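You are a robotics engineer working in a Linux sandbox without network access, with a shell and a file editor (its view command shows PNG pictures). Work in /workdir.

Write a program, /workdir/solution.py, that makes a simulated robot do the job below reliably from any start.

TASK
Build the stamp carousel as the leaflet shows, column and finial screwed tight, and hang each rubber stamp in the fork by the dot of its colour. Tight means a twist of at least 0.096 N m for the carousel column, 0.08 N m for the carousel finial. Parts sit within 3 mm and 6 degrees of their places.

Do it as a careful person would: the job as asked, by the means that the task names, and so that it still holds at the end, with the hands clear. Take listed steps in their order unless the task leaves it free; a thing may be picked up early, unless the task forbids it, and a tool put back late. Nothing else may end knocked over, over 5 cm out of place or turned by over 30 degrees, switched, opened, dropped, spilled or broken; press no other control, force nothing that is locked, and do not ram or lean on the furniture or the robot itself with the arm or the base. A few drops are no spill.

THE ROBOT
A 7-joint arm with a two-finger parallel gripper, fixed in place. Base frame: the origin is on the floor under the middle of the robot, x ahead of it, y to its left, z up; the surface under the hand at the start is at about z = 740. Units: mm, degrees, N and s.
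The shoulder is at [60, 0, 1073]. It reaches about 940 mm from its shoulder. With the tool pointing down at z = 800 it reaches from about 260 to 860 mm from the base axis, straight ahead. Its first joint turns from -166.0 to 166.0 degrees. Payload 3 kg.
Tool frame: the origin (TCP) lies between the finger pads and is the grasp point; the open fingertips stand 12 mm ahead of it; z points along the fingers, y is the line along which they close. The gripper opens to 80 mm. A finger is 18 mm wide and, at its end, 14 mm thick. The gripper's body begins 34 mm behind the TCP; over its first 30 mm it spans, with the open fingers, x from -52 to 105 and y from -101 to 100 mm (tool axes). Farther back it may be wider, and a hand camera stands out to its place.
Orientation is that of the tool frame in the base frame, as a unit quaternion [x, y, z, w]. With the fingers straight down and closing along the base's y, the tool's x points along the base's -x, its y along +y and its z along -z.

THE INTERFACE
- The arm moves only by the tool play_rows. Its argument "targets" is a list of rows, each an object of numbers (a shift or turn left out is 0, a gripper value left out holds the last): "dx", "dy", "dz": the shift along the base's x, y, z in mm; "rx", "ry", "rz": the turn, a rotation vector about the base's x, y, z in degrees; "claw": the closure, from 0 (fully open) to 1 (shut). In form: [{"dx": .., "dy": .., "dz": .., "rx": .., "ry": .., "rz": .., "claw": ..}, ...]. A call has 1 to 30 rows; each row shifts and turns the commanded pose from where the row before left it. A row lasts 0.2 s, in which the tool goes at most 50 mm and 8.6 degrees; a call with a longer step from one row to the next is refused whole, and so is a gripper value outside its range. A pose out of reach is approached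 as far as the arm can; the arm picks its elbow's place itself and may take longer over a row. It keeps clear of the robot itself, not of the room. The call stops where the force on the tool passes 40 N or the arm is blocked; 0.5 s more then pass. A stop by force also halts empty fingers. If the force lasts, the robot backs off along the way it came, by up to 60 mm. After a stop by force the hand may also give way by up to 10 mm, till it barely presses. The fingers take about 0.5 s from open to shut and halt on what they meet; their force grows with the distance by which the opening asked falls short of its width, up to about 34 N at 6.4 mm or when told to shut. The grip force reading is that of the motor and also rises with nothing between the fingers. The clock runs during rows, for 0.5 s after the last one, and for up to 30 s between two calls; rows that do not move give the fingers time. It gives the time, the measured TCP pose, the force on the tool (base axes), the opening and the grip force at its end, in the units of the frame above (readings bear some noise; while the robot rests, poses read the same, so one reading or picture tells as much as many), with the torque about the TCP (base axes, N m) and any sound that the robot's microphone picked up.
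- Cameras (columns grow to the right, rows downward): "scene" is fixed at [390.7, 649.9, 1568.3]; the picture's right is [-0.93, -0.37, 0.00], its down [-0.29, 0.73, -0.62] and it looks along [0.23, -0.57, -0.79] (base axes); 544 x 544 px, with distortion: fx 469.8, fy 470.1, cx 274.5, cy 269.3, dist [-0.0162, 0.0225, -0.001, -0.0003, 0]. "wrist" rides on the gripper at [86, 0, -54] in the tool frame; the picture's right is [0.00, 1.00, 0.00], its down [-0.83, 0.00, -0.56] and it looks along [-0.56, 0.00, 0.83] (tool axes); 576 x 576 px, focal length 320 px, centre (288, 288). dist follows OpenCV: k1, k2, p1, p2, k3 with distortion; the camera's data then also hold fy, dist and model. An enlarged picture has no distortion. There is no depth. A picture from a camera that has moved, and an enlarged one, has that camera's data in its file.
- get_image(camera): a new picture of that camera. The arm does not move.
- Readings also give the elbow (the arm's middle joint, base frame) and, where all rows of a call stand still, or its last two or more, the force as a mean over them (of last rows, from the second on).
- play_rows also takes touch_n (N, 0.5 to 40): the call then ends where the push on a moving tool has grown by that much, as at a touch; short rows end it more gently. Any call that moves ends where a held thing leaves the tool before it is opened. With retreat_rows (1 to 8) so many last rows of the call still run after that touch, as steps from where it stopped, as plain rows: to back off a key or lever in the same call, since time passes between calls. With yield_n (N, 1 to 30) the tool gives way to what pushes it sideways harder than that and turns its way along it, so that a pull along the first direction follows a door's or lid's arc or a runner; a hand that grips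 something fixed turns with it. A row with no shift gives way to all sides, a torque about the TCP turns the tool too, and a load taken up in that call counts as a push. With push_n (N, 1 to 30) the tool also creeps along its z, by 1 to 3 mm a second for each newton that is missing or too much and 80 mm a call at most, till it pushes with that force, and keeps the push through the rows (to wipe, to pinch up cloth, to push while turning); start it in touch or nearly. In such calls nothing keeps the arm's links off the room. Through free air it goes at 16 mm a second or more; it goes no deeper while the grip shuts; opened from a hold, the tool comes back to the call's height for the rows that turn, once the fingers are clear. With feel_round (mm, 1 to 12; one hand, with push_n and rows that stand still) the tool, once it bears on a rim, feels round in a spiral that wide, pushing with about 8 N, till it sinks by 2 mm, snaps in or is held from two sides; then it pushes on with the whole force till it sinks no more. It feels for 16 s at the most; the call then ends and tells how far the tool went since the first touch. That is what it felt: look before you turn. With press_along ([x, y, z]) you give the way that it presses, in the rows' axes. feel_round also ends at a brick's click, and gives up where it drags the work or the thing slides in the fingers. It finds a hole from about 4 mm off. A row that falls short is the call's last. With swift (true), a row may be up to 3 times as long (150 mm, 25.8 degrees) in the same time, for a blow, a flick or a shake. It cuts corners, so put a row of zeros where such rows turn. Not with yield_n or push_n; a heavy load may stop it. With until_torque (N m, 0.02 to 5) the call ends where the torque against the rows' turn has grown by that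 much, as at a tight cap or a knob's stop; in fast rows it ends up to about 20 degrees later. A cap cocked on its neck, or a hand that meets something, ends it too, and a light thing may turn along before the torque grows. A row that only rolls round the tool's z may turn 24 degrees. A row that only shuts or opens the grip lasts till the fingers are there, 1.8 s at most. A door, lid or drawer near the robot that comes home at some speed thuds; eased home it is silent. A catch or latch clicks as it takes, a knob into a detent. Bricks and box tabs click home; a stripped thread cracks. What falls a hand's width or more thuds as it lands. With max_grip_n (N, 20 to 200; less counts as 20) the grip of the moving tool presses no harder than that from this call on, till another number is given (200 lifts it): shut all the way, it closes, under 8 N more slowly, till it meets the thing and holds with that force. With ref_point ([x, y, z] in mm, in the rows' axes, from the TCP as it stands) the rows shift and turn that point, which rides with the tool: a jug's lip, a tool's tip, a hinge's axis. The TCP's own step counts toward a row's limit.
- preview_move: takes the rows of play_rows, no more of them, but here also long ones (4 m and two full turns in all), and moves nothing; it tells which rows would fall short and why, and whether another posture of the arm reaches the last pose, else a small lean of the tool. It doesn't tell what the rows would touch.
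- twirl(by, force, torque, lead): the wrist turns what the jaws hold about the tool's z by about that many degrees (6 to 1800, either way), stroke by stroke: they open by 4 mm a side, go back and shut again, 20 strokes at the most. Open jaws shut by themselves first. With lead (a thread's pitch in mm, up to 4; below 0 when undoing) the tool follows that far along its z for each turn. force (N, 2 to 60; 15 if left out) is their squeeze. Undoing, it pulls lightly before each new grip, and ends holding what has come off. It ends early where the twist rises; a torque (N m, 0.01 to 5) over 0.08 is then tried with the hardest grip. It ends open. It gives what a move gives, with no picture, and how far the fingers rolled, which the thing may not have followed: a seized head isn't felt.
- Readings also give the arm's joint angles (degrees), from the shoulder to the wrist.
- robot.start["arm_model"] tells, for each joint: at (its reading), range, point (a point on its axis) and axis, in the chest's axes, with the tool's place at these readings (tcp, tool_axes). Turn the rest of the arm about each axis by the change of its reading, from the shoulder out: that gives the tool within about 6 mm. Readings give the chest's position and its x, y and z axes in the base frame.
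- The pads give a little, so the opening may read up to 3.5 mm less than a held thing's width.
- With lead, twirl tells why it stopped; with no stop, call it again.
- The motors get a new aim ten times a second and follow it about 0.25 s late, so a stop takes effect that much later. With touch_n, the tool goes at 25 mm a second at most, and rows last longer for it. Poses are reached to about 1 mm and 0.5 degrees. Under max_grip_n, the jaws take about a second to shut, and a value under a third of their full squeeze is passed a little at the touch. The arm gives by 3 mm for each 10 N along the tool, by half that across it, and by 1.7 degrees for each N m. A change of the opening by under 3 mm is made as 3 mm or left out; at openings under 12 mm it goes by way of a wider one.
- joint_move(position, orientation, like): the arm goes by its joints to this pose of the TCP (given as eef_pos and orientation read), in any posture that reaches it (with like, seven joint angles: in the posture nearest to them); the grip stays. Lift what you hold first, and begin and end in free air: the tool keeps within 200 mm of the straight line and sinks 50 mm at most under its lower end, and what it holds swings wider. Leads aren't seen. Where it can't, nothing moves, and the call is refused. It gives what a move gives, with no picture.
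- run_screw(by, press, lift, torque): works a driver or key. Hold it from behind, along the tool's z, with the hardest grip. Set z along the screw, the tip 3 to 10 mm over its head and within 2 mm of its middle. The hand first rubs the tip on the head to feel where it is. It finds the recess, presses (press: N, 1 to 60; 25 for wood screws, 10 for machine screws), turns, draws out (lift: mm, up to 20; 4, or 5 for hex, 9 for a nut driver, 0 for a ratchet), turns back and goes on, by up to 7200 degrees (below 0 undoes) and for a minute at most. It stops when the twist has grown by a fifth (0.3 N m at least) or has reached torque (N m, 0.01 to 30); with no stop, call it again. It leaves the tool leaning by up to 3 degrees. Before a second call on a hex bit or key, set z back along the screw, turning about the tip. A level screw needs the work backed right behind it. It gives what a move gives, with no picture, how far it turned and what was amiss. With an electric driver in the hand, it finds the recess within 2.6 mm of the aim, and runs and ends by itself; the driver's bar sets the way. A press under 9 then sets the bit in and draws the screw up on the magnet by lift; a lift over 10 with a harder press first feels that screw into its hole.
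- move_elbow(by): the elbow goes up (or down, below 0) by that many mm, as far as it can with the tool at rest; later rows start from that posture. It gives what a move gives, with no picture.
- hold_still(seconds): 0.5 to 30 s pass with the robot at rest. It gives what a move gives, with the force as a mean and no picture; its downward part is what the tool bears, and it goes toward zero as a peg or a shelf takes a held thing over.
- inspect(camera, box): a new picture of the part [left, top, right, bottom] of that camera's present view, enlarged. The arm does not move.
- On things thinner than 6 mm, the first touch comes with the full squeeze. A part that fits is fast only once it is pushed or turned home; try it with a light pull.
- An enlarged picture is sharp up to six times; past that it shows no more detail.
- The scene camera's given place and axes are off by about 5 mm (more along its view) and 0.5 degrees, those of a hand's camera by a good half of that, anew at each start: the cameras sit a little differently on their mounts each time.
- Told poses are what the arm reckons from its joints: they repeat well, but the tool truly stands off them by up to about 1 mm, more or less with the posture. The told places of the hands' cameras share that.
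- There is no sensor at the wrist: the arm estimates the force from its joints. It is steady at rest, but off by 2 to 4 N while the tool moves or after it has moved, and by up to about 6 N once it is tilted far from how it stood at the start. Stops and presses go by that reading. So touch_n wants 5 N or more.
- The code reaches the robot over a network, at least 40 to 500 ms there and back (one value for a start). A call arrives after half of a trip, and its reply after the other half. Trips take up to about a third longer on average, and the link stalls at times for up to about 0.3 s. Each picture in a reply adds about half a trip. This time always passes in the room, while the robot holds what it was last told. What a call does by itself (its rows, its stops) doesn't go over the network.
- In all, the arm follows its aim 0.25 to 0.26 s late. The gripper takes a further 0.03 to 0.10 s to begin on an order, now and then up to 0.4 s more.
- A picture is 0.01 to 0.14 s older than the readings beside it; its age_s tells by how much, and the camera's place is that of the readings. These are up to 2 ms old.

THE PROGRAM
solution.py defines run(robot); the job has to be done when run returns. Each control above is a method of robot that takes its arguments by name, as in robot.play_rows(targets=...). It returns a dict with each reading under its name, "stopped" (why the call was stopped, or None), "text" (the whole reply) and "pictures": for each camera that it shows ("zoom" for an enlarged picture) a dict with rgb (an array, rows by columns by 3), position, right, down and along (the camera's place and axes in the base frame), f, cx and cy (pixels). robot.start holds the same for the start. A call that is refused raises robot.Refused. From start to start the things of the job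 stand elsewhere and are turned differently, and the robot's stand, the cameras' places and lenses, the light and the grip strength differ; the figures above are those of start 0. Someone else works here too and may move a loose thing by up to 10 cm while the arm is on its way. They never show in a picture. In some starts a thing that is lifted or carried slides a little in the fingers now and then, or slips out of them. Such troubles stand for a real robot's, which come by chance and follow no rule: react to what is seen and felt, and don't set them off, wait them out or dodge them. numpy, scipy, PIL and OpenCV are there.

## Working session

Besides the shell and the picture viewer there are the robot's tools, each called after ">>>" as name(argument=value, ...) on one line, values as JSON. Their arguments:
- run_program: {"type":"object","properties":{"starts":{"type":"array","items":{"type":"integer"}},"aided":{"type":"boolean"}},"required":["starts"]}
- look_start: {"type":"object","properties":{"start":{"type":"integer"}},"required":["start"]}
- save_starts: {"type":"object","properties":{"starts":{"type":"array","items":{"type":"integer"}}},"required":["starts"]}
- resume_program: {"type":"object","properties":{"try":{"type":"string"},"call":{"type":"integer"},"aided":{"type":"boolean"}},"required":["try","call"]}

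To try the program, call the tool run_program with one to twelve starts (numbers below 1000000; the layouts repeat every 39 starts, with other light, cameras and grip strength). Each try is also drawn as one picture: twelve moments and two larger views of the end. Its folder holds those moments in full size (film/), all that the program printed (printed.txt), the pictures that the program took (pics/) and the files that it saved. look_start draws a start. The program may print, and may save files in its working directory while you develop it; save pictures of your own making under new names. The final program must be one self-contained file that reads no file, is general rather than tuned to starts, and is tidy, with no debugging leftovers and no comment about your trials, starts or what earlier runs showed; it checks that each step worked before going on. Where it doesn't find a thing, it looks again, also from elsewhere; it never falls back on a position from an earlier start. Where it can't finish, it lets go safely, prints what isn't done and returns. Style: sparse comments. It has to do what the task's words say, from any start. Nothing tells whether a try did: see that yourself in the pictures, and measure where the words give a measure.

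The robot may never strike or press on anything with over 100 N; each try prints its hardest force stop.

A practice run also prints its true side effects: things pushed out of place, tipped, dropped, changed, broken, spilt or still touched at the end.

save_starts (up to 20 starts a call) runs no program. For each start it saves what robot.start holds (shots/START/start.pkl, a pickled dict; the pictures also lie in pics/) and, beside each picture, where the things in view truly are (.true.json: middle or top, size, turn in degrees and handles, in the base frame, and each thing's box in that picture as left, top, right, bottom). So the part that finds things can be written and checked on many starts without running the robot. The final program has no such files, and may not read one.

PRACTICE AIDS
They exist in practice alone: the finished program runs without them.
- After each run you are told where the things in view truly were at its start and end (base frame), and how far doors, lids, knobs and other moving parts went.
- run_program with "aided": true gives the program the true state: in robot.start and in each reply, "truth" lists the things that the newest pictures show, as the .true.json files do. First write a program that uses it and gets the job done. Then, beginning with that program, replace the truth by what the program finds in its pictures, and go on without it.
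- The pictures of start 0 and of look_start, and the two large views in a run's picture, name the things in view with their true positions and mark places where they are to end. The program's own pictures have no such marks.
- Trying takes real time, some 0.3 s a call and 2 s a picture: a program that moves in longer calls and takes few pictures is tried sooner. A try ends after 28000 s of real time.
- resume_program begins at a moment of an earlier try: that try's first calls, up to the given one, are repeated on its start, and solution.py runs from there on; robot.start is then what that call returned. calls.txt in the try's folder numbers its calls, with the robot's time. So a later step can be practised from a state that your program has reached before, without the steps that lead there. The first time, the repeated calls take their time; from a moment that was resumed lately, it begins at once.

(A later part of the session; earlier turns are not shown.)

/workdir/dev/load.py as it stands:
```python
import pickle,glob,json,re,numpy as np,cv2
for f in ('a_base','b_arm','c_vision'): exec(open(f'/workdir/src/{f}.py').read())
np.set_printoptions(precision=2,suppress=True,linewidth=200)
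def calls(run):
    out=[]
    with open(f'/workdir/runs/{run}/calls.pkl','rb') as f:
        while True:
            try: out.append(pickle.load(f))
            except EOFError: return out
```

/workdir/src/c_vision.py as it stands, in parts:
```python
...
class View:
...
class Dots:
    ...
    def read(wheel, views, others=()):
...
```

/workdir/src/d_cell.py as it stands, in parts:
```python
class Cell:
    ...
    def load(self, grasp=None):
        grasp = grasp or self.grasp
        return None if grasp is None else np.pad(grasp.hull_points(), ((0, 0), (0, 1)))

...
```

>>> run_program(starts=[0,4,20,37])

```text
start 0: the program ran to its end; ended at 1362 s after 682 calls; force stops 0; side effects: none; picture: runs/013_start0/film.png
truly, at the start (base frame, mm): carousel wheel middle [728.0, 353.0, 755.0], turned -93.0 degrees; brass collar middle [535.0, 286.0, 744.0], turned -84.0 degrees; red rubber stamp middle [589.0, -112.0, 776.0], turned 65.0 degrees; orange rubber stamp middle [718.0, -108.0, 776.0], turned 27.0 degrees; yellow rubber stamp middle [469.0, -22.0, 776.0], turned 31.0 degrees; green rubber stamp middle [519.0, 98.0, 776.0], turned -95.0 degrees; blue rubber stamp middle [612.0, -35.0, 776.0], turned 25.0 degrees; purple rubber stamp middle [795.0, 91.0, 776.0], turned -24.0 degrees; pink rubber stamp middle [519.0, -98.0, 776.0], turned 148.0 degrees; brown rubber stamp middle [747.0, -261.0, 776.0], turned -86.0 degrees; black rubber stamp middle [583.0, -251.0, 776.0], turned 90.0 degrees; white rubber stamp middle [642.0, -194.0, 776.0], turned -161.0 degrees; carousel column middle [437.0, 126.0, 757.0], turned -72.0 degrees; carousel finial middle [387.0, 407.0, 755.0], turned -166.0 degrees; carousel foot middle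 [660.0, 100.0, 761.0], turned -90.0 degrees
truly, at the end (base frame, mm): carousel wheel middle [660.0, 101.0, 883.0], turned -170.0 degrees; brass collar middle [660.0, 101.0, 903.0], turned -38.0 degrees; red rubber stamp middle [645.0, 184.0, 861.0], turned -172.0 degrees; orange rubber stamp middle [601.0, 157.0, 861.0], turned -136.0 degrees; yellow rubber stamp middle [580.0, 112.0, 861.0], turned -101.0 degrees; green rubber stamp middle [588.0, 62.0, 861.0], turned -62.0 degrees; blue rubber stamp middle [624.0, 27.0, 861.0], turned -26.0 degrees; purple rubber stamp middle [675.0, 20.0, 861.0], turned 9.0 degrees; pink rubber stamp middle [720.0, 43.0, 861.0], turned 46.0 degrees; brown rubber stamp middle [742.0, 89.0, 861.0], turned 81.0 degrees; black rubber stamp middle [735.0, 140.0, 861.0], turned 117.0 degrees; white rubber stamp middle [697.0, 177.0, 861.0], turned 153.0 degrees; carousel finial middle [659.0, 101.0, 923.0], turned -10.0 degrees; carousel foot middle [659.0, 101.0, 761.0], turned -89.0 degrees; carousel leaflet middle [965.0, 77.0, 873.0], turned -89.0 degrees
 -0.29 0.44 [0.12 0.61 0.78]
   grasp blue stamp 0.8 [0.17 0.36 0.05] [-1.11  0.36 -0.37] lens [ 0.57 -0.01  0.21] aim [-0.73 -0.1  -0.37]
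   grasp blue stamp 0.87 [-0.16 -0.44 -0.21] [ 0.04 -0.42 -0.14] lens [-0.24 -0.4   0.01] aim [ 0.47  0.62 -0.21]
   wheel 0.93 [ 0.06 -0.41  0.07] [-0.2  -0.14 -0.08] [-0.  0.  1.]
   grasp blue stamp 0.95 [-0.89 -0.23  0.17] [ 0.04 -0.43 -0.2 ] lens [-0.23 -0.15  0.05] aim [0.9  0.64 0.12]
   wheel 0.92 [0.2  0.26 0.12] [ 0.07 -0.08  0.09] [-0.  0.  1.]
   grasp blue stamp 0.79 [-0.17 -0.59 -0.15] [0.19 0.08 0.04] lens [-0.24 -0.4  -0.12] aim [-0.25  0.72 -0.56]
   wheel 0.9 [-0.13  0.18 -0.02] [0.17 0.28 0.11] [ 0. -0.  1.]
   wheel 0.86 [-0.2  -0.14  0.18] [-0.08 -0.02  0.45] [ 0. -0.  1.]
   hung blue stamp 0.7 [-0.42 -0.54 -0.36] [-0.06 -0.   -0.34]
== hang the green stamp at 1290.1
   fetch green stamp [520.04  98.48 740.79] None
   refind green stamp 0.95 0.61 [519.59  97.9  740.79] [-0.45 -0.58 -0.  ]
   refind green stamp 0.81 0.26 [520.05  98.27 740.79] [ 0.47  0.37 -0.  ]
   label green stamp -0.13 0.07 [-0.11 -0.27  0.96]
   grasp green stamp 0.94 [-1.48 -0.1   0.93] [-0.2  -0.11 -0.85] lens [ 0.07 -0.13  0.3 ] aim [-0.12 -0.14 -0.84]
   park green stamp [392.59 222.12 739.26] True
   grasp green stamp 0.91 [-0.34 -0.29  0.15] [ 0.18  0.12 -0.07] lens [-0.39 -0.17  0.05] aim [0.8  0.45 0.06]
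   fetch green stamp [392.59 222.12 739.26] {'spin': -30, 'lean': 0, 'slant': 0}
   refind green stamp 0.96 0.64 [393.45 222.49 739.26] [ 0.86  0.38 -0.  ]
   label green stamp -0.43 0.41 [0.2  0.38 0.9 ]
   refind green stamp 0.95 0.42 [392.7  222.75 739.26] [-0.74  0.25  0.  ]
   label green stamp -0.4 0.31 [0.3  0.55 0.78]
   grasp green stamp 0.95 [ 0.27 -0.02 -0.39] [-0.59 -0.1   0.04] lens [ 0.6   0.09 -0.15] aim [-0.43 -0.99 -0.61]
   grasp green stamp 0.92 [-0.33 -0.44 -0.31] [ 0.2  -0.2  -0.12] lens [-0.44 -0.23 -0.24] aim [1.18 0.47 0.33]
   wheel 0.9 [-0.28 -0.21  0.34] [ 0.02 -0.16 -0.02] [-0. -0.  1.]
   grasp green stamp 0.95 [-0.04 -0.69 -0.03] [-0.05  0.11  0.19] lens [ 0.02 -0.7  -0.05] aim [0.36 0.17 0.06]
   wheel 0.92 [-0.01  0.08  0.17] [-0.02 -0.04 -0.01] [-0. -0.  1.]
   grasp green stamp 0.66 [-0.49 -0.4  -0.46] [ 0.1  -0.28  0.33] lens [-0.45 -0.27 -0.34] aim [ 0.6   0.58 -0.15]
   wheel 0.89 [ 0.02 -0.15 -0.29] [0.03 0.07 0.06] [-0. -0.  1.]
   wheel 0.92 [ 0.13  0.06 -0.41] [ 0.03 -0.06  0.3 ] [-0. -0.  1.]
   hung green stamp 0.67 [-0.62 -0.49 -0.36] [-0.03 -0.08 -0.25]
done
cpu 50 calls 683

start 4: the program ran to its end; ended at 864 s after 280 calls; force stops 0; side effects: carousel black is still touched; picture: runs/013_start4/film.png
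truly, at the start (base frame, mm): carousel wheel middle [398.0, 680.0, 755.0], turned 48.0 degrees; brass collar middle [571.0, 604.0, 744.0], turned -89.0 degrees; red rubber stamp middle [574.0, 143.0, 776.0], turned -56.0 degrees; orange rubber stamp middle [765.0, 311.0, 776.0], turned -63.0 degrees; yellow rubber stamp middle [639.0, 276.0, 776.0], turned 41.0 degrees; green rubber stamp middle [717.0, 252.0, 776.0], turned -23.0 degrees; blue rubber stamp middle [697.0, 458.0, 776.0], turned -169.0 degrees; purple rubber stamp middle [803.0, 230.0, 776.0], turned 55.0 degrees; pink rubber stamp middle [691.0, 182.0, 776.0], turned 72.0 degrees; brown rubber stamp middle [812.0, 97.0, 776.0], turned 120.0 degrees; black rubber stamp middle [896.0, 257.0, 776.0], turned -2.0 degrees; white rubber stamp middle [710.0, 119.0, 776.0], turned 87.0 degrees; carousel column middle [322.0, 413.0, 757.0], turned 110.0 degrees; carousel finial middle [166.0, 661.0, 755.0], turned -88.0 degrees
truly, at the end (base frame, mm): carousel wheel middle [571.0, 431.0, 883.0], turned 18.0 degrees; red rubber stamp middle [574.0, 143.0, 776.0], turned -56.0 degrees; orange rubber stamp middle [765.0, 311.0, 776.0], turned -63.0 degrees; yellow rubber stamp middle [639.0, 276.0, 776.0], turned 41.0 degrees; green rubber stamp middle [717.0, 252.0, 776.0], turned -23.0 degrees; blue rubber stamp middle [392.0, 223.0, 776.0], turned -159.0 degrees; purple rubber stamp middle [803.0, 230.0, 776.0], turned 55.0 degrees; pink rubber stamp middle [691.0, 182.0, 776.0], turned 72.0 degrees; brown rubber stamp middle [812.0, 97.0, 776.0], turned 120.0 degrees; black rubber stamp middle [895.0, 256.0, 904.0], turned -2.0 degrees; white rubber stamp middle [710.0, 119.0, 776.0], turned 87.0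 degrees; carousel column middle [572.0, 431.0, 843.0], turned -25.0 degrees; carousel leaflet middle [809.0, 580.0, 873.0], turned -51.0 degrees; carousel foot middle [572.0, 431.0, 761.0], turned -44.0 degrees
  refind finial 0.76 0.58 [166.11 659.8  739.8 ] [-1.93 -1.34 -0.  ]
   refind finial 0.68 0.32 [166.25 659.49 739.8 ] [ 0.14 -0.32 -0.  ]
   grasp finial 0.88 [-2.93 -0.12  1.  ] [-0.03 -1.57  0.01] lens [ 0.48 -0.21 -0.02] aim [-0.92 -0.32  0.  ]
   grasp finial 0.86 [ 0.33 -0.46 -0.48] [-0.01 -1.14  0.01] lens [ 0.36 -0.47 -0.33] aim [-0.75 -0.84  0.21]
   grasp finial 0.86 [-0.29 -1.1   0.03] [-0.05 -0.96  0.01] lens [-0.23 -1.1   0.13] aim [ 0.04  1.01 -0.15]
   grasp finial 0.88 [ 0.03 -0.36  0.76] [ 0.07 -1.59  0.01] lens [ 0.61 -0.35  0.53] aim [-0.61  0.35 -0.53]
   mount finial [ 1.11  0.38 -1.82] [ 0.1  0.5 -0.2] stopped in row 7: the force on the tool changed by as much as was asked; the commanded pose now lies on the row's line, as far along as the tool got
   grasp finial 0.88 [ 0.48 -0.4  -0.23] [ 0.05 -0.67 -0.01] lens [ 0.31 -0.38 -0.04] aim [-0.31  0.38  0.04]
   mount finial [ 1.01  0.62 -5.6 ] [ 0.2 -0.8 10.1] None
   fitted finial 0.95 [-0.45 -0.65  5.96] [ 0. -0.  1.]
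   twirl [572.1 430.9 925.5] 118.5 None 970.0
   twirl [571.9 431.  923.1] 10.9 None 600.0
   twirl [571.9 431.2 921.2] -2.2 the twist at the wrist rose to the torque asked for 588.0
   press [571.8 431.  921.2] -91.5 stopped in row 12: the torque grew by the amount asked; the commanded pose is now the measured one
   proof [571.6 431.  921.1] -90.5 the twist at the wrist rose to the torque asked for 1.0
   fitted finial 0.91 [-0.02  0.09 -0.57] [ 0.   -0.01  1.  ]
== hang the black stamp at 834.9
   fetch black stamp [896.73 254.9  739.8 ] None
   refind black stamp 0.59 0.86 [895.47 256.15 739.8 ] [-1.27  1.25  0.  ]
   refind black stamp 0.87 0.73 [895.53 255.99 739.8 ] [ 0.06 -0.17  0.  ]
   grasp black stamp 0.88 [ 0.43 -0.48 -0.09] [0.66 0.1  0.49] lens [-0.08  0.33 -0.12] aim [ 0.49 -0.72  0.44]
   park black stamp [739.58 -21.02 739.71] True
hang the black stamp: joint_move was refused: it found no way there; nothing moved
   park black stamp [739.58 -21.02 739.71] True
hang the black stamp: joint_move was refused: it found no way there; nothing moved
   park black stamp [739.58 -21.02 739.71] True
hang the black stamp: joint_move was refused: it found no way there; nothing moved
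   park black stamp [739.58 -21.02 739.71] True
hang the black stamp: joint_move was refused: it found no way there; nothing moved
   park black stamp [739.58 -21.02 739.71] True
hang the black stamp: joint_move was refused: it found no way there; nothing moved
not done
cpu 27 calls 281

start 20: the program ran to its end; ended at 1568 s after 996 calls; force stops 0; side effects: none; picture: runs/013_start20/film.png
truly, at the start (base frame, mm): carousel wheel middle [679.0, 632.0, 755.0], turned -124.0 degrees; brass collar middle [472.0, 262.0, 744.0], turned 83.0 degrees; red rubber stamp middle [540.0, 1.0, 776.0], turned -99.0 degrees; orange rubber stamp middle [653.0, -73.0, 776.0], turned -116.0 degrees; yellow rubber stamp middle [404.0, 92.0, 776.0], turned -70.0 degrees; green rubber stamp middle [672.0, 95.0, 776.0], turned 47.0 degrees; blue rubber stamp middle [494.0, 49.0, 776.0], turned -96.0 degrees; purple rubber stamp middle [717.0, -29.0, 776.0], turned 23.0 degrees; pink rubber stamp middle [622.0, -6.0, 776.0], turned -166.0 degrees; brown rubber stamp middle [531.0, -213.0, 776.0], turned -50.0 degrees; black rubber stamp middle [719.0, -171.0, 776.0], turned -61.0 degrees; white rubber stamp middle [387.0, 16.0, 776.0], turned -113.0 degrees; carousel column middle [551.0, 314.0, 815.0], turned -129.0 degrees; carousel finial middle [431.0, 590.0, 755.0], turned 51.0 degrees; carousel foot middle [610.0, 200.0, 761.0], turned -90.0 degrees
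truly, at the end (base frame, mm): carousel wheel middle [679.0, 632.0, 755.0], turned -124.0 degrees; orange rubber stamp middle [653.0, -73.0, 776.0], turned -116.0 degrees; yellow rubber stamp middle [404.0, 92.0, 776.0], turned -70.0 degrees; green rubber stamp middle [441.0, -123.0, 776.0], turned -180.0 degrees; purple rubber stamp middle [717.0, -29.0, 776.0], turned 23.0 degrees; pink rubber stamp middle [622.0, -6.0, 776.0], turned -166.0 degrees; brown rubber stamp middle [531.0, -213.0, 776.0], turned -50.0 degrees; black rubber stamp middle [719.0, -171.0, 776.0], turned -61.0 degrees; white rubber stamp middle [387.0, 16.0, 776.0], turned -113.0 degrees; carousel column middle [610.0, 200.0, 843.0], turned -83.0 degrees; carousel finial middle [408.0, 583.0, 755.0], turned 172.0 degrees
ns [ 0.09 -0.04 -0.  ] aim [ 0.42  0.31 -0.42]
   park finial [409.13 583.59 739.62] True
   grasp finial 0.87 [ 0.27 -0.26 -0.24] [-0.06 -0.17 -0.  ] lens [ 0.13 -0.24 -0.19] aim [ 0.04  0.29 -0.25]
   fetch wheel [679.6  631.86 739.62] None
   refind finial 0.82 0.62 [405.18 582.83 739.62] [-3.94 -0.76  0.  ]
   refind finial 0.87 0.25 [404.63 582.65 739.62] [-0.56 -0.18 -0.  ]
   grasp finial 0.84 [-2.82 -0.15  0.66] [-0.19 -2.73  0.01] lens [ 0.11  0.27 -0.29] aim [ 0.17  0.18 -0.53]
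   park finial [409.13 583.59 739.62] True
   grasp finial 0.87 [ 0.05 -0.45 -0.41] [-0.15 -0.12  0.01] lens [-0.12 -0.49 -0.35] aim [-0.09  0.15  0.51]
   fetch wheel [679.6  631.86 739.62] None
   refind finial 0.84 0.59 [407.02 582.52 739.62] [-2.11 -1.07  0.  ]
   refind finial 0.86 0.21 [406.35 582.21 739.62] [-0.67 -0.31 -0.  ]
   grasp finial 0.87 [-3.63 -0.4   0.96] [-0.01 -1.75 -0.03] lens [-0.35 -0.06 -0.38] aim [-0.09  0.45 -0.14]
   park finial [409.13 583.59 739.62] True
   grasp finial 0.87 [ 0.39 -0.2  -0.51] [ 0.02 -0.01 -0.01] lens [ 0.1  -0.16 -0.35] aim [0.07 0.31 0.15]
   fetch wheel [679.6  631.86 739.62] None
   refind finial 0.85 0.61 [407.73 582.35 739.62] [-1.4  -1.24  0.  ]
   refind finial 0.87 0.27 [407.02 582.06 739.62] [-0.7  -0.28 -0.  ]
   grasp finial 0.86 [-3.05 -0.09  1.7 ] [-0.06 -0.59 -0.02] lens [-0.26  0.18 -0.06] aim [ 0.54 -0.33  0.14]
   park finial [409.13 583.59 739.62] True
   grasp finial 0.86 [ 1.15  0.37 -0.08] [-0.02  1.05  0.  ] lens [0.68 0.46 0.  ] aim [-0.22 -0.17 -0.27]
   fetch wheel [679.6  631.86 739.62] None
   refind finial 0.83 0.59 [408.79 587.1  739.62] [-0.34  3.5   0.  ]
   refind finial 0.85 0.21 [408.18 586.73 739.62] [-0.61 -0.37 -0.  ]
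   grasp finial 0.86 [-2.63 -0.67  1.12] [-0.13 -0.79  0.02] lens [ 0.04 -0.27 -0.35] aim [-0.03  0.27  0.13]
   park finial [409.13 583.59 739.62] True
   grasp finial 0.86 [ 0.12 -0.61 -0.01] [-0.13 -0.86 -0.01] lens [ 0.46 -0.65  0.21] aim [-0.16  0.42  0.  ]
   fetch wheel [679.6  631.86 739.62] None
   refind finial 0.83 0.6 [408.74 582.09 739.62] [-0.39 -1.51  0.  ]
   refind finial 0.88 0.18 [408.07 581.93 739.62] [-0.66 -0.16 -0.  ]
   grasp finial 0.86 [-2.87 -0.28  0.82] [-0.04 -3.11  0.01] lens [-0.01  0.11 -0.26] aim [-0.17 -0.38 -0.56]
   park finial [409.13 583.59 739.62] True
   grasp finial 0.88 [ 0.13 -0.19 -0.43] [0.06 0.07 0.01] lens [-0.06 -0.21 -0.32] aim [ 0.6  -0.11  0.07]
put the wheel on: no good grip on the wheel was found
not done
cpu 67 calls 997

start 37: the program ran to its end; ended at 1348 s after 816 calls; force stops 0; side effects: none; picture: runs/013_start37/film.png
truly, at the start (base frame, mm): carousel wheel middle [207.0, 836.0, 755.0], turned -48.0 degrees; brass collar middle [211.0, 545.0, 744.0], turned -122.0 degrees; red rubber stamp middle [560.0, 411.0, 776.0], turned -135.0 degrees; orange rubber stamp middle [585.0, 612.0, 776.0], turned -72.0 degrees; yellow rubber stamp middle [308.0, 498.0, 776.0], turned -142.0 degrees; green rubber stamp middle [500.0, 571.0, 776.0], turned 66.0 degrees; blue rubber stamp middle [404.0, 447.0, 776.0], turned 142.0 degrees; purple rubber stamp middle [558.0, 485.0, 776.0], turned -27.0 degrees; pink rubber stamp middle [394.0, 272.0, 776.0], turned 102.0 degrees; brown rubber stamp middle [635.0, 317.0, 776.0], turned -31.0 degrees; black rubber stamp middle [628.0, 463.0, 776.0], turned -72.0 degrees; white rubber stamp middle [413.0, 337.0, 776.0], turned -67.0 degrees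; carousel column middle [105.0, 651.0, 757.0], turned -176.0 degrees; carousel finial middle [32.0, 684.0, 755.0], turned 40.0 degrees; carousel foot middle [360.0, 644.0, 761.0], turned -45.0 degrees
truly, at the end (base frame, mm): carousel wheel middle [273.0, 899.0, 755.0], turned -48.0 degrees; brass collar middle [211.0, 545.0, 744.0], turned -122.0 degrees; red rubber stamp middle [560.0, 411.0, 776.0], turned -135.0 degrees; orange rubber stamp middle [585.0, 612.0, 776.0], turned -72.0 degrees; yellow rubber stamp middle [308.0, 498.0, 776.0], turned -142.0 degrees; green rubber stamp middle [500.0, 571.0, 776.0], turned 66.0 degrees; blue rubber stamp middle [404.0, 447.0, 776.0], turned 142.0 degrees; purple rubber stamp middle [558.0, 485.0, 776.0], turned -27.0 degrees; pink rubber stamp middle [394.0, 272.0, 776.0], turned 102.0 degrees; brown rubber stamp middle [635.0, 317.0, 776.0], turned -31.0 degrees; black rubber stamp middle [628.0, 463.0, 776.0], turned -72.0 degrees; white rubber stamp middle [413.0, 337.0, 776.0], turned -67.0 degrees; carousel column middle [360.0, 643.0, 844.0], turned -9.0 degrees; carousel finial middle [26.0, 677.0, 755.0], turned 118.0 degrees; carousel foot middle [360.0, 643.0, 761.0], turned -44.0 degrees
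1 679.03 739.97] True
   grasp finial 0.88 [ 0.04 -0.44 -0.03] [ 0.04 -0.19 -0.  ] lens [-0.06 -0.46  0.03] aim [-0.28  0.28 -0.31]
   fetch wheel [273.1  899.21 739.97] None
   refind finial 0.84 0.61 [ 25.1  677.09 739.97] [-0.   -1.94 -0.  ]
   refind finial 0.91 0.36 [ 24.71 676.69 739.97] [-0.39 -0.4  -0.  ]
   grasp finial 0.85 [-2.7  -0.15  0.88] [-0.12 -1.15 -0.01] lens [-0.16 -0.21 -0.54] aim [-0.41  0.5   0.17]
   park finial [ 25.11 679.03 739.97] True
   grasp finial 0.87 [0.21 0.38 0.06] [ 0.02  1.46 -0.01] lens [ 0.04  0.42 -0.16] aim [-0.43 -0.68  0.49]
   fetch wheel [273.1  899.21 739.97] None
   refind finial 0.86 0.63 [ 25.36 680.45 739.97] [ 0.25  1.42 -0.  ]
   refind finial 0.91 0.39 [ 24.81 680.39 739.97] [-0.54 -0.06 -0.  ]
   grasp finial 0.87 [-2.35 -0.27  1.32] [-0.   -1.68  0.01] lens [-0.1  -0.26 -0.1 ] aim [ 0.04  0.61 -0.07]
   park finial [ 25.11 679.03 739.97] True
   grasp finial 0.88 [ 0.1  -0.34 -0.13] [ 0.03 -0.88  0.02] lens [ 0.18 -0.34 -0.06] aim [-0.13  0.33  0.39]
   fetch wheel [273.1  899.21 739.97] None
   refind finial 0.87 0.63 [ 25.41 677.19 739.97] [ 0.3  -1.84 -0.  ]
   refind finial 0.91 0.4 [ 24.44 676.48 739.97] [-0.97 -0.71 -0.  ]
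   refind finial 0.86 0.4 [ 24.16 676.6  739.97] [-0.27  0.12 -0.  ]
   grasp finial 0.87 [-3.25 -0.16  1.29] [-0.12 -1.74  0.  ] lens [-0.14 -0.17 -0.07] aim [-0.02  0.52 -0.2 ]
   park finial [ 25.11 679.03 739.97] True
   grasp finial 0.87 [0.09 0.26 0.  ] [-0.    1.61  0.  ] lens [ 0.11  0.27 -0.31] aim [-0.29  0.13  0.77]
   fetch wheel [273.1  899.21 739.97] None
   refind finial 0.86 0.64 [ 25.57 680.66 739.97] [ 0.46  1.64 -0.  ]
   refind finial 0.85 0.43 [ 25.08 680.39 739.97] [-0.49 -0.28 -0.  ]
   grasp finial 0.83 [-2.78 -0.09  1.11] [-0.11 -2.24  0.  ] lens [-0.17 -0.13 -0.08] aim [0.31 0.45 0.11]
   park finial [ 25.11 679.03 739.97] True
   grasp finial 0.88 [ 0.68 -0.3  -0.2 ] [ 0.02 -0.24  0.01] lens [ 0.67 -0.3  -0.17] aim [-0.31 -0.05 -0.07]
   fetch wheel [273.1  899.21 739.97] None
   refind finial 0.86 0.63 [ 24.82 676.5  739.97] [-0.29 -2.53 -0.  ]
   refind finial 0.9 0.36 [ 24.37 676.46 739.97] [-0.44 -0.05 -0.  ]
   grasp finial 0.86 [-2.5  -0.25  1.27] [-0.11 -1.57  0.01] lens [ 0.1  -0.29 -0.12] aim [-0.26  0.12  0.35]
   park finial [ 25.11 679.03 739.97] True
   grasp finial 0.87 [ 0.17 -0.35 -0.09] [ 0.04 -0.73 -0.  ] lens [ 0.19 -0.33 -0.01] aim [-0.25  0.02  0.17]
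put the wheel on: no good grip on the wheel was found
not done
cpu 49 calls 817
```

```bash
cd /workdir; ls runs | tail -5
```

```text
012_start1
013_start0
013_start20
013_start37
013_start4
```

```bash
cd /workdir && ls runs/013_start37 && grep -vE 'grasp|refind|locate' runs/013_start37/printed.txt | cut -c1-170 | head -40; echo; grep -vE 'grasp|refind|locate' runs/013_start20/printed.txt | cut -c1-170 | head -24; echo; grep -vE 'grasp|refind|locate|wheel 0' runs/013_start0/printed.txt | cut -c1-150
```

```text
calls.pkl
calls.txt
film
film.png
pics
printed.txt
solution.py
== look over the table at 0.0
   dots ['blue', 'purple', 'pink', 'brown', 'black', 'white', 'red', 'orange', 'yellow', 'green']
== screw the column on at 42.6
   stand foot 0.8 [360.52 643.65 740.97]
   fetch column [ 29.48 643.48 754.99] {'spin': 0, 'lean': -45, 'slant': 0}
   mount column [ -1.3   -0.36 -10.88] [-1.7  0.7 -1.5] stopped in row 12: the force on the tool changed by as much as was asked; the commanded pose now lies on the row's
   fitted column 0.86 [ 0.19 -0.35  3.81] [-0.  0.  1.]
   twirl [360.2 643.2 895.9] -107.3 None 540.0
   twirl [360.4 642.8 893.6] -52.1 None 597.0
   twirl [359.8 642.7 892.3] -9.8 the twist at the wrist rose to the torque asked for 277.0
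   press [360.2 642.7 892.4] -94.5 stopped in row 10: the torque grew by the amount asked; the commanded pose is now the measured one
   proof [360.7 642.7 892.5] -90.8 the twist at the wrist rose to the torque asked for 2.0
   fitted column 0.87 [-0.18 -0.37 -1.21] [-0. -0.  1.]
== clear the table round the foot at 324.6
== put the wheel on at 324.6
   stand column 0.67 [360.45 642.84 768.97]
   fetch wheel [207.53 835.81 739.97] {'spin': -30, 'lean': -22, 'slant': 0}
put the wheel on: the fingers did not close on the wheel
   stand column 0.66 [360.39 642.77 768.97]
   astray wheel 0.19602272727272727 0.2259711601014296
   fetch wheel [273.1  899.21 739.97] None
   park finial [ 25.11 679.03 739.97] True
   fetch wheel [273.1  899.21 739.97] None
   park finial [ 25.11 679.03 739.97] True
   fetch wheel [273.1  899.21 739.97] None
   park finial [ 25.11 679.03 739.97] True
   fetch wheel [273.1  899.21 739.97] None
   park finial [ 25.11 679.03 739.97] True
   fetch wheel [273.1  899.21 739.97] None
   park finial [ 25.11 679.03 739.97] True
   fetch wheel [273.1  899.21 739.97] None
   park finial [ 25.11 679.03 739.97] True
   fetch wheel [273.1  899.21 739.97] None
   park finial [ 25.11 679.03 739.97] True
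put the wheel on: no good grip on the wheel was found
   stand column 0.66 [360.43 642.78 768.97]
   fetch wheel [273.1  899.21 739.97] None
   park finial [ 25.11 679.03 739.97] True
   fetch wheel [273.1  899.21 739.97] None
   park finial [ 25.11 679.03 739.97] True

== look over the table at 0.0
   dots ['pink', 'brown', 'black', 'white', 'red', 'orange', 'yellow', 'green', 'blue', 'purple']
== screw the column on at 57.3
   stand foot 0.89 [610.08 200.16 740.06]
   fetch column [552.61 316.78 740.06] {'spin': 60, 'lean': 0, 'slant': 0}
   mount column [ 0.99  0.25 -9.22] [-0.4 -3.3 -0.4] stopped in row 11: the force on the tool changed by as much as was asked; the commanded pose now lies on the row's li
   fitted column 0.79 [-0.14  0.01  4.45] [-0.  0.  1.]
   twirl [609.4 200.6 895.4] 63.9 None 487.0
   twirl [609.5 200.1 892.2] 43.6 the twist at the wrist rose to the torque asked for 908.0
   press [609.9 199.8 892. ] -69.7 None
   proof [609.6 199.6 891.8] -68.3 the twist at the wrist rose to the torque asked for 1.0
   fitted column 0.74 [-0.02 -0.09 -0.69] [0. 0. 1.]
== clear the table round the foot at 301.3
   label green stamp -0.1 0.1 [-0.1   0.42  0.9 ]
   label green stamp -0.44 0.43 [-0.    0.44  0.9 ]
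   label green stamp -0.39 0.2 [-0.01  0.63  0.78]
   park green stamp [ 440.52 -123.61  739.62] True
== put the wheel on at 345.6
   stand column 0.7 [610.09 199.99 768.06]
   fetch wheel [679.6  631.86 739.62] None
   park finial [409.13 583.59 739.62] True
   fetch wheel [679.6  631.86 739.62] None
   park finial [409.13 583.59 739.62] True
   fetch wheel [679.6  631.86 739.62] None

== look over the table at 0.0
   dots ['purple', 'pink', 'brown', 'black', 'white', 'red', 'orange', 'yellow', 'green', 'blue']
== screw the column on at 51.3
   stand foot 0.52 [660.09  99.93 740.79]
   fetch column [461.07  54.28 756.08] {'spin': 0, 'lean': -45, 'slant': 0}
   mount column [ -1.02   0.67 -10.98] [-1.2  2.6  1.8] stopped in row 12: the force on the tool changed by as much as was asked; the commanded pose n
   fitted column 0.61 [ 0.12 -0.11  3.42] [-0. -0.  1.]
   twirl [659.2 100.6 893.2] 118.9 None 970.0
   twirl [658.8 100.1 891.1] -18.2 the twist at the wrist rose to the torque asked for 416.0
   press [658.8 100.2 891.1] -87.3 stopped in row 15: the torque grew by the amount asked; the commanded pose is now the measured one
   proof [658.8  99.8 891.2] -82.9 the twist at the wrist rose to the torque asked for 2.0
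   fitted column 0.6 [-1.09 -0.21 -1.58] [ 0. -0.  1.]
== clear the table round the foot at 277.9
   label purple stamp -0.39 0.35 [-0.02  0.43  0.9 ]
   label purple stamp -0.29 0.4 [-0.03  0.62  0.78]
   park purple stamp [392.59 222.12 739.26] True
== put the wheel on at 312.3
   stand column 0.45 [659.18  99.66 768.79]
   stand column 0.51 [659.32  99.45 768.79]
   fetch wheel [727.94 352.91 739.26] {'spin': -150, 'lean': 0, 'slant': 0}
   mount wheel [  0.04   0.47 -13.56] [-0.7  0.  -0.9] stopped in row 14: the force on the tool changed by as much as was asked; the commanded pose no
   mount wheel [ -0.47   1.01 -25.96] [-1.5  4.1 -1.7] None
   mount wheel [  0.16   2.24 -51.78] [-5.4  1.7  2.5] None
== put the collar on at 428.4
   fetch collar [534.99 286.09 740.79] {'spin': -75, 'lean': 0, 'slant': 0}
   mount collar [  0.1   -0.8  -12.43] [1.2 0.7 2.4] stopped in row 15: the force on the tool changed by as much as was asked; the commanded pose now 
   mount collar [  0.35  -0.68 -12.42] [-0.5  0.4  7.8] None
   mount collar [ -0.32   1.68 -22.17] [ 1.2 -0.4  1.3] stopped in row 10: it sank and bears again, or is held from two sides; the commanded pose is n
   fitted collar 0.69 [-0.03  1.78 -1.13] [ 0.   -0.01  1.  ]
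== screw the finial on at 504.8
   fetch finial [387.51 407.09 740.79] {'spin': -45, 'lean': 0, 'slant': 0}
screw the finial on: the fingers did not close on the finial
   astray finial 0.38571428571428573 0.5174544298878083
   fetch finial [387.85 407.22 739.26] {'spin': -60, 'lean': 0, 'slant': 0}
   mount finial [ 0.76  0.44 -3.28] [1.6 1.  0.9] stopped in row 9: the force on the tool changed by as much as was asked; the commanded pose now lies
   fitted finial 0.68 [-0.03  1.25  4.82] [-0.04  0.03  1.  ]
   twirl [658.9 101.5 924.1] 118.4 None 970.0
   twirl [658.5 101.  920.7] 119.0 None 900.0
   twirl [658.8 100.9 920. ] -17.4 the twist at the wrist rose to the torque asked for 262.0
   press [658.8 101.2 920.3] -96.2 stopped in row 12: the torque grew by the amount asked; the commanded pose is now the measured one
   proof [658.7 101.2 920.5] -94.4 the twist at the wrist rose to the torque asked for 2.0
   fitted finial 0.7 [-0.3   0.68 -2.18] [-0.   -0.03  1.  ]
== hang the white stamp at 832.4
   fetch white stamp [ 643.37 -193.5   740.79] {'spin': 0, 'lean': 0, 'slant': 0}
   label white stamp -0.46 0.98 [-0.01  0.42  0.91]
   label white stamp -0.41 0.98 [-0.04  0.61  0.79]
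   label white stamp -0.37 1.0 [-0.04  0.62  0.78]
   hung white stamp 0.7 [-0.59 -0.93  0.06] [-0.22 -0.05 -0.26]
== hang the red stamp at 874.5
   fetch red stamp [ 590.49 -111.46  740.79] {'spin': -15, 'lean': 0, 'slant': 0}
   label red stamp -0.13 0.08 [0.11 0.41 0.9 ]
   fetch red stamp [ 588.4  -111.45  740.79] {'spin': -15, 'lean': 0, 'slant': 0}
   label red stamp -0.32 0.45 [0.09 0.42 0.9 ]
   label red stamp -0.25 0.41 [0.12 0.61 0.78]
   hung red stamp 0.72 [-0.47 -0.05 -0.16] [-0.19 -0.01 -0.17]
== hang the orange stamp at 923.6
   fetch orange stamp [ 718.22 -107.31  740.79] {'spin': 30, 'lean': 0, 'slant': 0}
   label orange stamp -0.13 0.09 [-0.23  0.36  0.9 ]
   fetch orange stamp [ 717.39 -107.64  740.79] {'spin': 0, 'lean': 0, 'slant': 0}
   label orange stamp -0.32 0.37 [-0.02  0.43  0.9 ]
   label orange stamp -0.23 0.43 [-0.05  0.62  0.78]
   hung orange stamp 0.75 [ 0.72 -0.71 -0.11] [-0.32 -0.02 -0.06]
== hang the yellow stamp at 973.9
   fetch yellow stamp [469.28 -21.42 740.79] {'spin': 0, 'lean': 0, 'slant': 0}
   label yellow stamp -0.09 0.06 [-0.01  0.43  0.9 ]
   fetch yellow stamp [467.95 -21.2  740.79] {'spin': 0, 'lean': 0, 'slant': 0}
   label yellow stamp -0.29 0.45 [-0.03  0.43  0.9 ]
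   label yellow stamp -0.26 0.43 [-0.06  0.62  0.78]
   hung yellow stamp 0.74 [-0.67 -0.06 -0.26] [-0.15 -0.03 -0.33]
== hang the black stamp at 1023.7
   fetch black stamp [ 584.59 -250.43  740.79] {'spin': 0, 'lean': 0, 'slant': 0}
   label black stamp -0.18 0.06 [-0.02  0.42  0.91]
   fetch black stamp [ 582.21 -250.69  740.79] {'spin': -30, 'lean': 0, 'slant': 0}
   label black stamp -0.32 0.5 [0.2  0.38 0.9 ]
   label black stamp -0.29 0.41 [0.28 0.56 0.78]
   hung black stamp 0.64 [-0.32  0.84 -0.36] [-0.41 -0.07  0.79]
== hang the brown stamp at 1083.7
   fetch brown stamp [ 748.44 -260.53  740.79] {'spin': 0, 'lean': 0, 'slant': 0}
   label brown stamp -0.46 0.8 [-0.01  0.42  0.91]
   label brown stamp -0.41 0.77 [-0.03  0.62  0.79]
   label brown stamp -0.41 0.74 [-0.02  0.62  0.78]
   hung brown stamp 0.56 [-0.09  0.16 -0.33] [-0.18  0.11 -0.67]
== hang the pink stamp at 1124.7
   fetch pink stamp [519.86 -97.99 740.79] {'spin': 0, 'lean': 0, 'slant': 0}
   label pink stamp -0.2 0.05 [-0.04  0.43  0.9 ]
   fetch pink stamp [518.84 -99.06 740.79] {'spin': 30, 'lean': 0, 'slant': 0}
   label pink stamp -0.46 0.44 [-0.23  0.36  0.9 ]
   label pink stamp -0.41 0.73 [-0.36  0.51  0.78]
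   hung pink stamp 0.72 [-0.13  1.29 -0.22] [0.14 0.04 0.12]
== hang the purple stamp at 1173.0
   fetch purple stamp [392.59 222.12 739.26] {'spin': 0, 'lean': 0, 'slant': 0}
   label purple stamp -0.49 0.66 [-0.03  0.43  0.9 ]
   label purple stamp -0.5 0.81 [-0.04  0.62  0.78]
   hung purple stamp 0.64 [-0.72 -0.46 -0.26] [-0.11  0.03 -0.99]
== hang the blue stamp at 1213.1
   fetch blue stamp [613.23 -34.25 740.79] None
   park blue stamp [ 556.97 -153.15  739.26] True
   fetch blue stamp [ 556.97 -153.15  739.26] {'spin': 0, 'lean': 0, 'slant': 0}
   label blue stamp -0.11 0.03 [-0.02  0.44  0.9 ]
   fetch blue stamp [ 558.36 -153.87  739.26] {'spin': -15, 'lean': 0, 'slant': 0}
   label blue stamp -0.31 0.49 [0.09 0.43 0.9 ]
   label blue stamp -0.29 0.44 [0.12 0.61 0.78]
   hung blue stamp 0.7 [-0.42 -0.54 -0.36] [-0.06 -0.   -0.34]
== hang the green stamp at 1290.1
   fetch green stamp [520.04  98.48 740.79] None
   label green stamp -0.13 0.07 [-0.11 -0.27  0.96]
   park green stamp [392.59 222.12 739.26] True
   fetch green stamp [392.59 222.12 739.26] {'spin': -30, 'lean': 0, 'slant': 0}
   label green stamp -0.43 0.41 [0.2  0.38 0.9 ]
   label green stamp -0.4 0.31 [0.3  0.55 0.78]
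   hung green stamp 0.67 [-0.62 -0.49 -0.36] [-0.03 -0.08 -0.25]
done
cpu 50 calls 683
```

View /workdir/runs/013_start37/film.png

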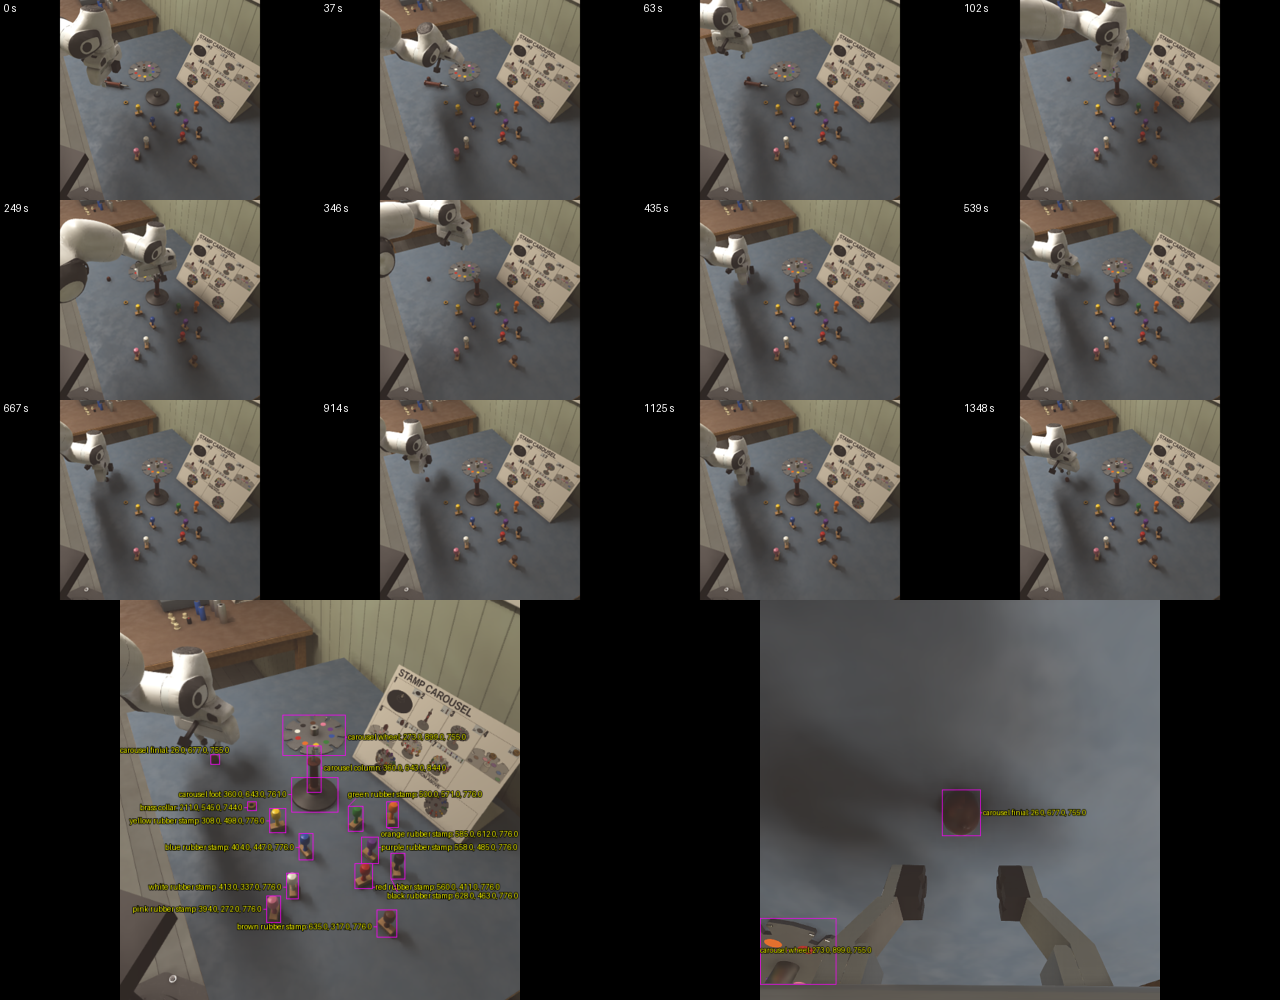

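```bash
cd /workdir && grep -n -A6 'fetch wheel \[207' runs/013_start37/printed.txt | cut -c1-150; grep -n -A4 'fetch finial \[387.51' runs/013_start0/printed.txt | cut -c1-150
cat >> dev/load.py <<'E'
def shots(run):
    """index of call -> png file, and the calls"""
    C=calls(run); files=sorted(glob.glob(f'/workdir/runs/{run}/pics/*.png'),key=lambda f:int(f.split('/')[-1].split('_')[0]))[2:]
    idx=[i for i,(n,kw,r) in enumerate(C) if n in('inspect','get_image') and not isinstance(r,str)]
    assert len(idx)==len(files),(len(idx),len(files))
    return dict(zip(idx,files)),C
def view(run,i,cam,F=None,C=None):
    if F is None: F,C=shots(run)
    p=dict(list(C[i][2]['pictures'].values())[0]); p['rgb']=cv2.imread(F[i])[...,::-1]
    w=[r['width'] for n,kw,r in C[:i] if not isinstance(r,str) and 'width' in r][-1]
    return View(p,cam,w)
def show(run,a,b):
    F,C=shots(run)
    for i in range(a,min(b,len(C))):
        n,kw,r=C[i]
        if isinstance(r,str): print(i,n,'REFUSED',r,kw)
        elif i in F: print(i,n,F[i].split('/')[-1])
        else: print(i,n,r['time_s'],r['eef_pos'],'F',r['wrist_force'],'w',r['width'],'q',np.round(r['joint angles']).astype(int),(r['stopped'] or '')[:70],{k:v for k,v in kw.items() if k not in('targets','position','orientation','like')})
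def at(run,t):
    return next(i for i,(n,kw,r) in enumerate(calls(run)) if not isinstance(r,str) and r.get('time_s',0)>=t)
def sheet(files,out='/tmp/m.png',cols=4,size=320,gain=True):
    ims=[cv2.resize(cv2.imread(f) if isinstance(f,str) else f,(size,size),interpolation=cv2.INTER_AREA) for f in files]
    if gain: ims=[np.clip(im*(110/im.mean()),0,255).astype(np.uint8) for im in ims]
    while len(ims)%cols: ims.append(ims[0]*0)
    cv2.imwrite(out,np.vstack([np.hstack(ims[i:i+cols]) for i in range(0,len(ims),cols)]))
E
python3 - <<'E'
exec(open('/workdir/dev/load.py').read())
i=at('013_start37',334); show('013_start37',i,i+16)
F,C=shots('013_start37'); a=[F[k] for k in F if i<=k<i+16]
i=at('013_start0',512); show('013_start0',i,i+20)
F,C=shots('013_start0'); b=[F[k] for k in F if i<=k<i+20]
sheet(a[:4]+b[:4])
show('013_start4',268,282)
E
```

```text
39:   fetch wheel [207.53 835.81 739.97] {'spin': -30, 'lean': -22, 'slant': 0}
40-   refind wheel 0.92 0.75 [207.4  835.91 739.97] [-0.13  0.1   0.  ]
41-   refind wheel 0.23 0.45 [203.42 836.6  739.97] [-3.98  0.69 -0.  ]
42-put the wheel on: the fingers did not close on the wheel
43-   stand column 0.66 [360.39 642.77 768.97]
44-   astray wheel 0.19602272727272727 0.2259711601014296
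45-   locate wheel [273.1  899.21 739.97] True
78:   fetch finial [387.51 407.09 740.79] {'spin': -45, 'lean': 0, 'slant': 0}
79-   refind finial 0.68 0.47 [387.6  408.31 740.79] [ 0.09  1.21 -0.  ]
80-   refind finial 0.37 0.34 [389.76 410.26 740.79] [ 2.16  1.95 -0.  ]
81-screw the finial on: the fingers did not close on the finial
82-   stand wheel 0.86 [659.62 100.8  867.17]
92 joint_move 336.8 [361.0, 642.4, 969.7] F [0.4, 0.7, -0.4] w 80.1 q [ 63  34   3  85  -2  61 -44]  {}
93 inspect 114_zoom.png
94 joint_move 340.6 [360.5, 642.6, 969.2] F [-0.3, 0.2, -1.6] w 80.1 q [  62   34    3   85   -2   61 -164]  {}
95 inspect 116_zoom.png
96 play_rows 341.7 [360.4, 642.6, 969.2] F [-0.3, 0.3, -1.8] w 80.1 q [  62   34    3   85   -2   61 -164]  {}
97 joint_move 346.4 [195.8, 765.9, 970.1] F [0.4, -0.9, -2.7] w 80.1 q [80 51  0 55  0 73  0]  {}
98 get_image 120_wrist.png
99 play_rows 347.6 [195.2, 766.8, 969.9] F [-0.7, -1.3, -2.4] w 44.0 q [80 52  0 55  0 74  0]  {}
100 joint_move 352.2 [207.2, 834.2, 870.0] F [1.4, 0.0, -0.5] w 44.0 q [  79   61    3   59  -12   39 -158]  {}
101 play_rows 353.6 [207.3, 834.1, 830.8] F [-0.9, 0.6, 0.5] w 44.0 q [  79   66    3   57  -13   37 -158]  {}
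102 inspect 124_zoom.png
103 play_rows 355.6 [207.1, 834.2, 788.6] F [2.2, -0.4, -0.6] w 44.0 q [  79   71    3   52  -14   35 -157]  {}
104 play_rows 357.4 [206.9, 834.1, 759.9] F [0.1, 1.8, -0.4] w 44.0 q [  79   76    3   48  -14   35 -157]  {'touch_n': 12}
105 get_image 127_wrist.png
106 play_rows 358.4 [207.1, 834.1, 759.9] F [0.2, 1.9, -0.6] w 44.0 q [  79   76    3   48  -14   35 -157]  {}
107 play_rows 360.6 [207.2, 834.5, 830.0] F [0.1, 0.9, -2.2] w 44.0 q [  79   66    2   57  -12   37 -158]  {}
215 joint_move 512.6 [659.2, 99.2, 969.6] F [-0.1, 0.4, 0.1] w 80.1 q [ 11  16  -2 112   1  51  75]  {}
216 inspect 248_zoom.png
217 joint_move 516.6 [658.9, 98.2, 969.8] F [1.2, -0.3, 0.6] w 80.1 q [  9  16   1 112   0  52 -45]  {}
218 inspect 250_zoom.png
219 joint_move 520.5 [659.0, 98.5, 969.7] F [2.2, 0.5, 0.9] w 80.1 q [   9   16    0  112    0   51 -165]  {}
220 inspect 252_zoom.png
221 play_rows 521.9 [659.0, 98.4, 969.6] F [2.3, 0.5, 0.9] w 80.1 q [   9   16    0  112    0   51 -165]  {}
222 joint_move 526.7 [375.1, 391.2, 969.4] F [0.9, 1.1, 1.9] w 80.1 q [ 42   4  10 128  -1  56   1]  {}
223 get_image 255_wrist.png
224 play_rows 528.3 [375.2, 391.1, 969.3] F [1.0, 1.1, 1.9] w 40.9 q [ 42   4  10 128  -1  56   0]  {}
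225 joint_move 533.3 [387.6, 406.9, 839.6] F [0.3, 0.5, 0.8] w 40.9 q [  47   19    4  133   -2   28 -170]  {}
226 play_rows 534.5 [387.6, 406.9, 822.9] F [0.6, -0.1, 1.9] w 40.9 q [  47   21    4  133   -3   26 -170]  {}
227 inspect 260_zoom.png
228 play_rows 536.8 [387.9, 407.4, 780.8] F [0.7, 0.9, 0.5] w 40.9 q [  48   27    2  131   -3   22 -172]  {}
229 play_rows 538.7 [387.9, 408.1, 752.8] F [0.4, 0.2, 0.8] w 40.9 q [  48   32    2  130   -4   19 -171]  {'touch_n': 12}
230 inspect 263_zoom.png
231 play_rows 539.8 [387.8, 408.1, 752.9] F [0.3, 0.1, 0.8] w 40.9 q [  48   32    2  130   -4   19 -171]  {}
232 play_rows 542.2 [387.8, 407.6, 822.7] F [1.7, 0.2, 0.3] w 40.9 q [  46   21    4  132   -4   26 -171]  {}
233 play_rows 543.3 [387.6, 407.6, 822.6] F [1.8, 0.3, 0.4] w 80.1 q [  46   21    4  132   -4   26 -171]  {}
234 play_rows 544.7 [387.8, 408.0, 839.5] F [1.5, 1.0, 0.9] w 80.1 q [  46   19    5  133   -3   28 -172]  {}
268 play_rows 851.2 [894.0, 255.9, 829.2] F [0.8, -0.4, -0.4] w 39.9 q [  17   69    0   55   -6   24 -171]  {}
269 play_rows 853.2 [894.0, 255.9, 801.1] F [-0.1, -0.2, -0.2] w 39.9 q [  17   74    0   51   -6   23 -171]  {'touch_n': 12}
270 inspect 306_zoom.png
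271 play_rows 854.9 [893.9, 255.8, 801.1] F [-0.2, -0.4, 0.0] w 22.8 q [  17   74    0   51   -6   23 -171]  {}
272 play_rows 856.1 [893.8, 255.8, 807.2] F [0.4, 0.4, -0.9] w 22.8 q [  17   73    0   52   -6   24 -171]  {}
273 play_rows 858.5 [893.5, 255.3, 877.4] F [0.4, -0.3, -1.5] w 22.8 q [  16   63    1   59   -7   26 -171]  {}
274 inspect 310_zoom.png
275 play_rows 861.1 [893.9, 255.4, 929.1] F [0.8, -0.2, -0.8] w 22.8 q [  16   58    2   60   -8   30 -171]  {}
276 joint_move REFUSED it found no way there; nothing moved {'position': [740.9298351521925, -22.447659206247167, 929.7138814414036], 'orientation': [0.36273583828565703, 0.8907030967803798, 0.11111312512291914, -0.25044875410842343], 'like': [-7.886215486554551, 50.57904359936809, 0.1950155507595312, 61.288202727574394, 18.996599163085335, 93.81631202020918, 33.52819744436643]}
277 joint_move REFUSED it found no way there; nothing moved {'position': [740.9298351521925, -22.447659206247167, 929.7138814414036], 'orientation': [0.36273583828565703, 0.8907030967803798, 0.11111312512291914, -0.25044875410842343], 'like': [-7.886215486554551, 50.57904359936809, 0.1950155507595312, 61.288202727574394, 18.996599163085335, 93.81631202020918, 33.52819744436643]}
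278 joint_move REFUSED it found no way there; nothing moved {'position': [740.9298351521925, -22.447659206247167, 929.7138814414036], 'orientation': [0.36273583828565703, 0.8907030967803798, 0.11111312512291914, -0.25044875410842343], 'like': [-7.886215486554551, 50.57904359936809, 0.1950155507595312, 61.288202727574394, 18.996599163085335, 93.81631202020918, 33.52819744436643]}
279 joint_move REFUSED it found no way there; nothing moved {'position': [740.9298351521925, -22.447659206247167, 929.7138814414036], 'orientation': [0.36273583828565703, 0.8907030967803798, 0.11111312512291914, -0.25044875410842343], 'like': [-7.886215486554551, 50.57904359936809, 0.1950155507595312, 61.288202727574394, 18.996599163085335, 93.81631202020918, 33.52819744436643]}
280 joint_move REFUSED it found no way there; nothing moved {'position': [740.9298351521925, -22.447659206247167, 929.7138814414036], 'orientation': [0.36273583828565703, 0.8907030967803798, 0.11111312512291914, -0.25044875410842343], 'like': [-7.886215486554551, 50.57904359936809, 0.1950155507595312, 61.288202727574394, 18.996599163085335, 93.81631202020918, 33.52819744436643]}
```

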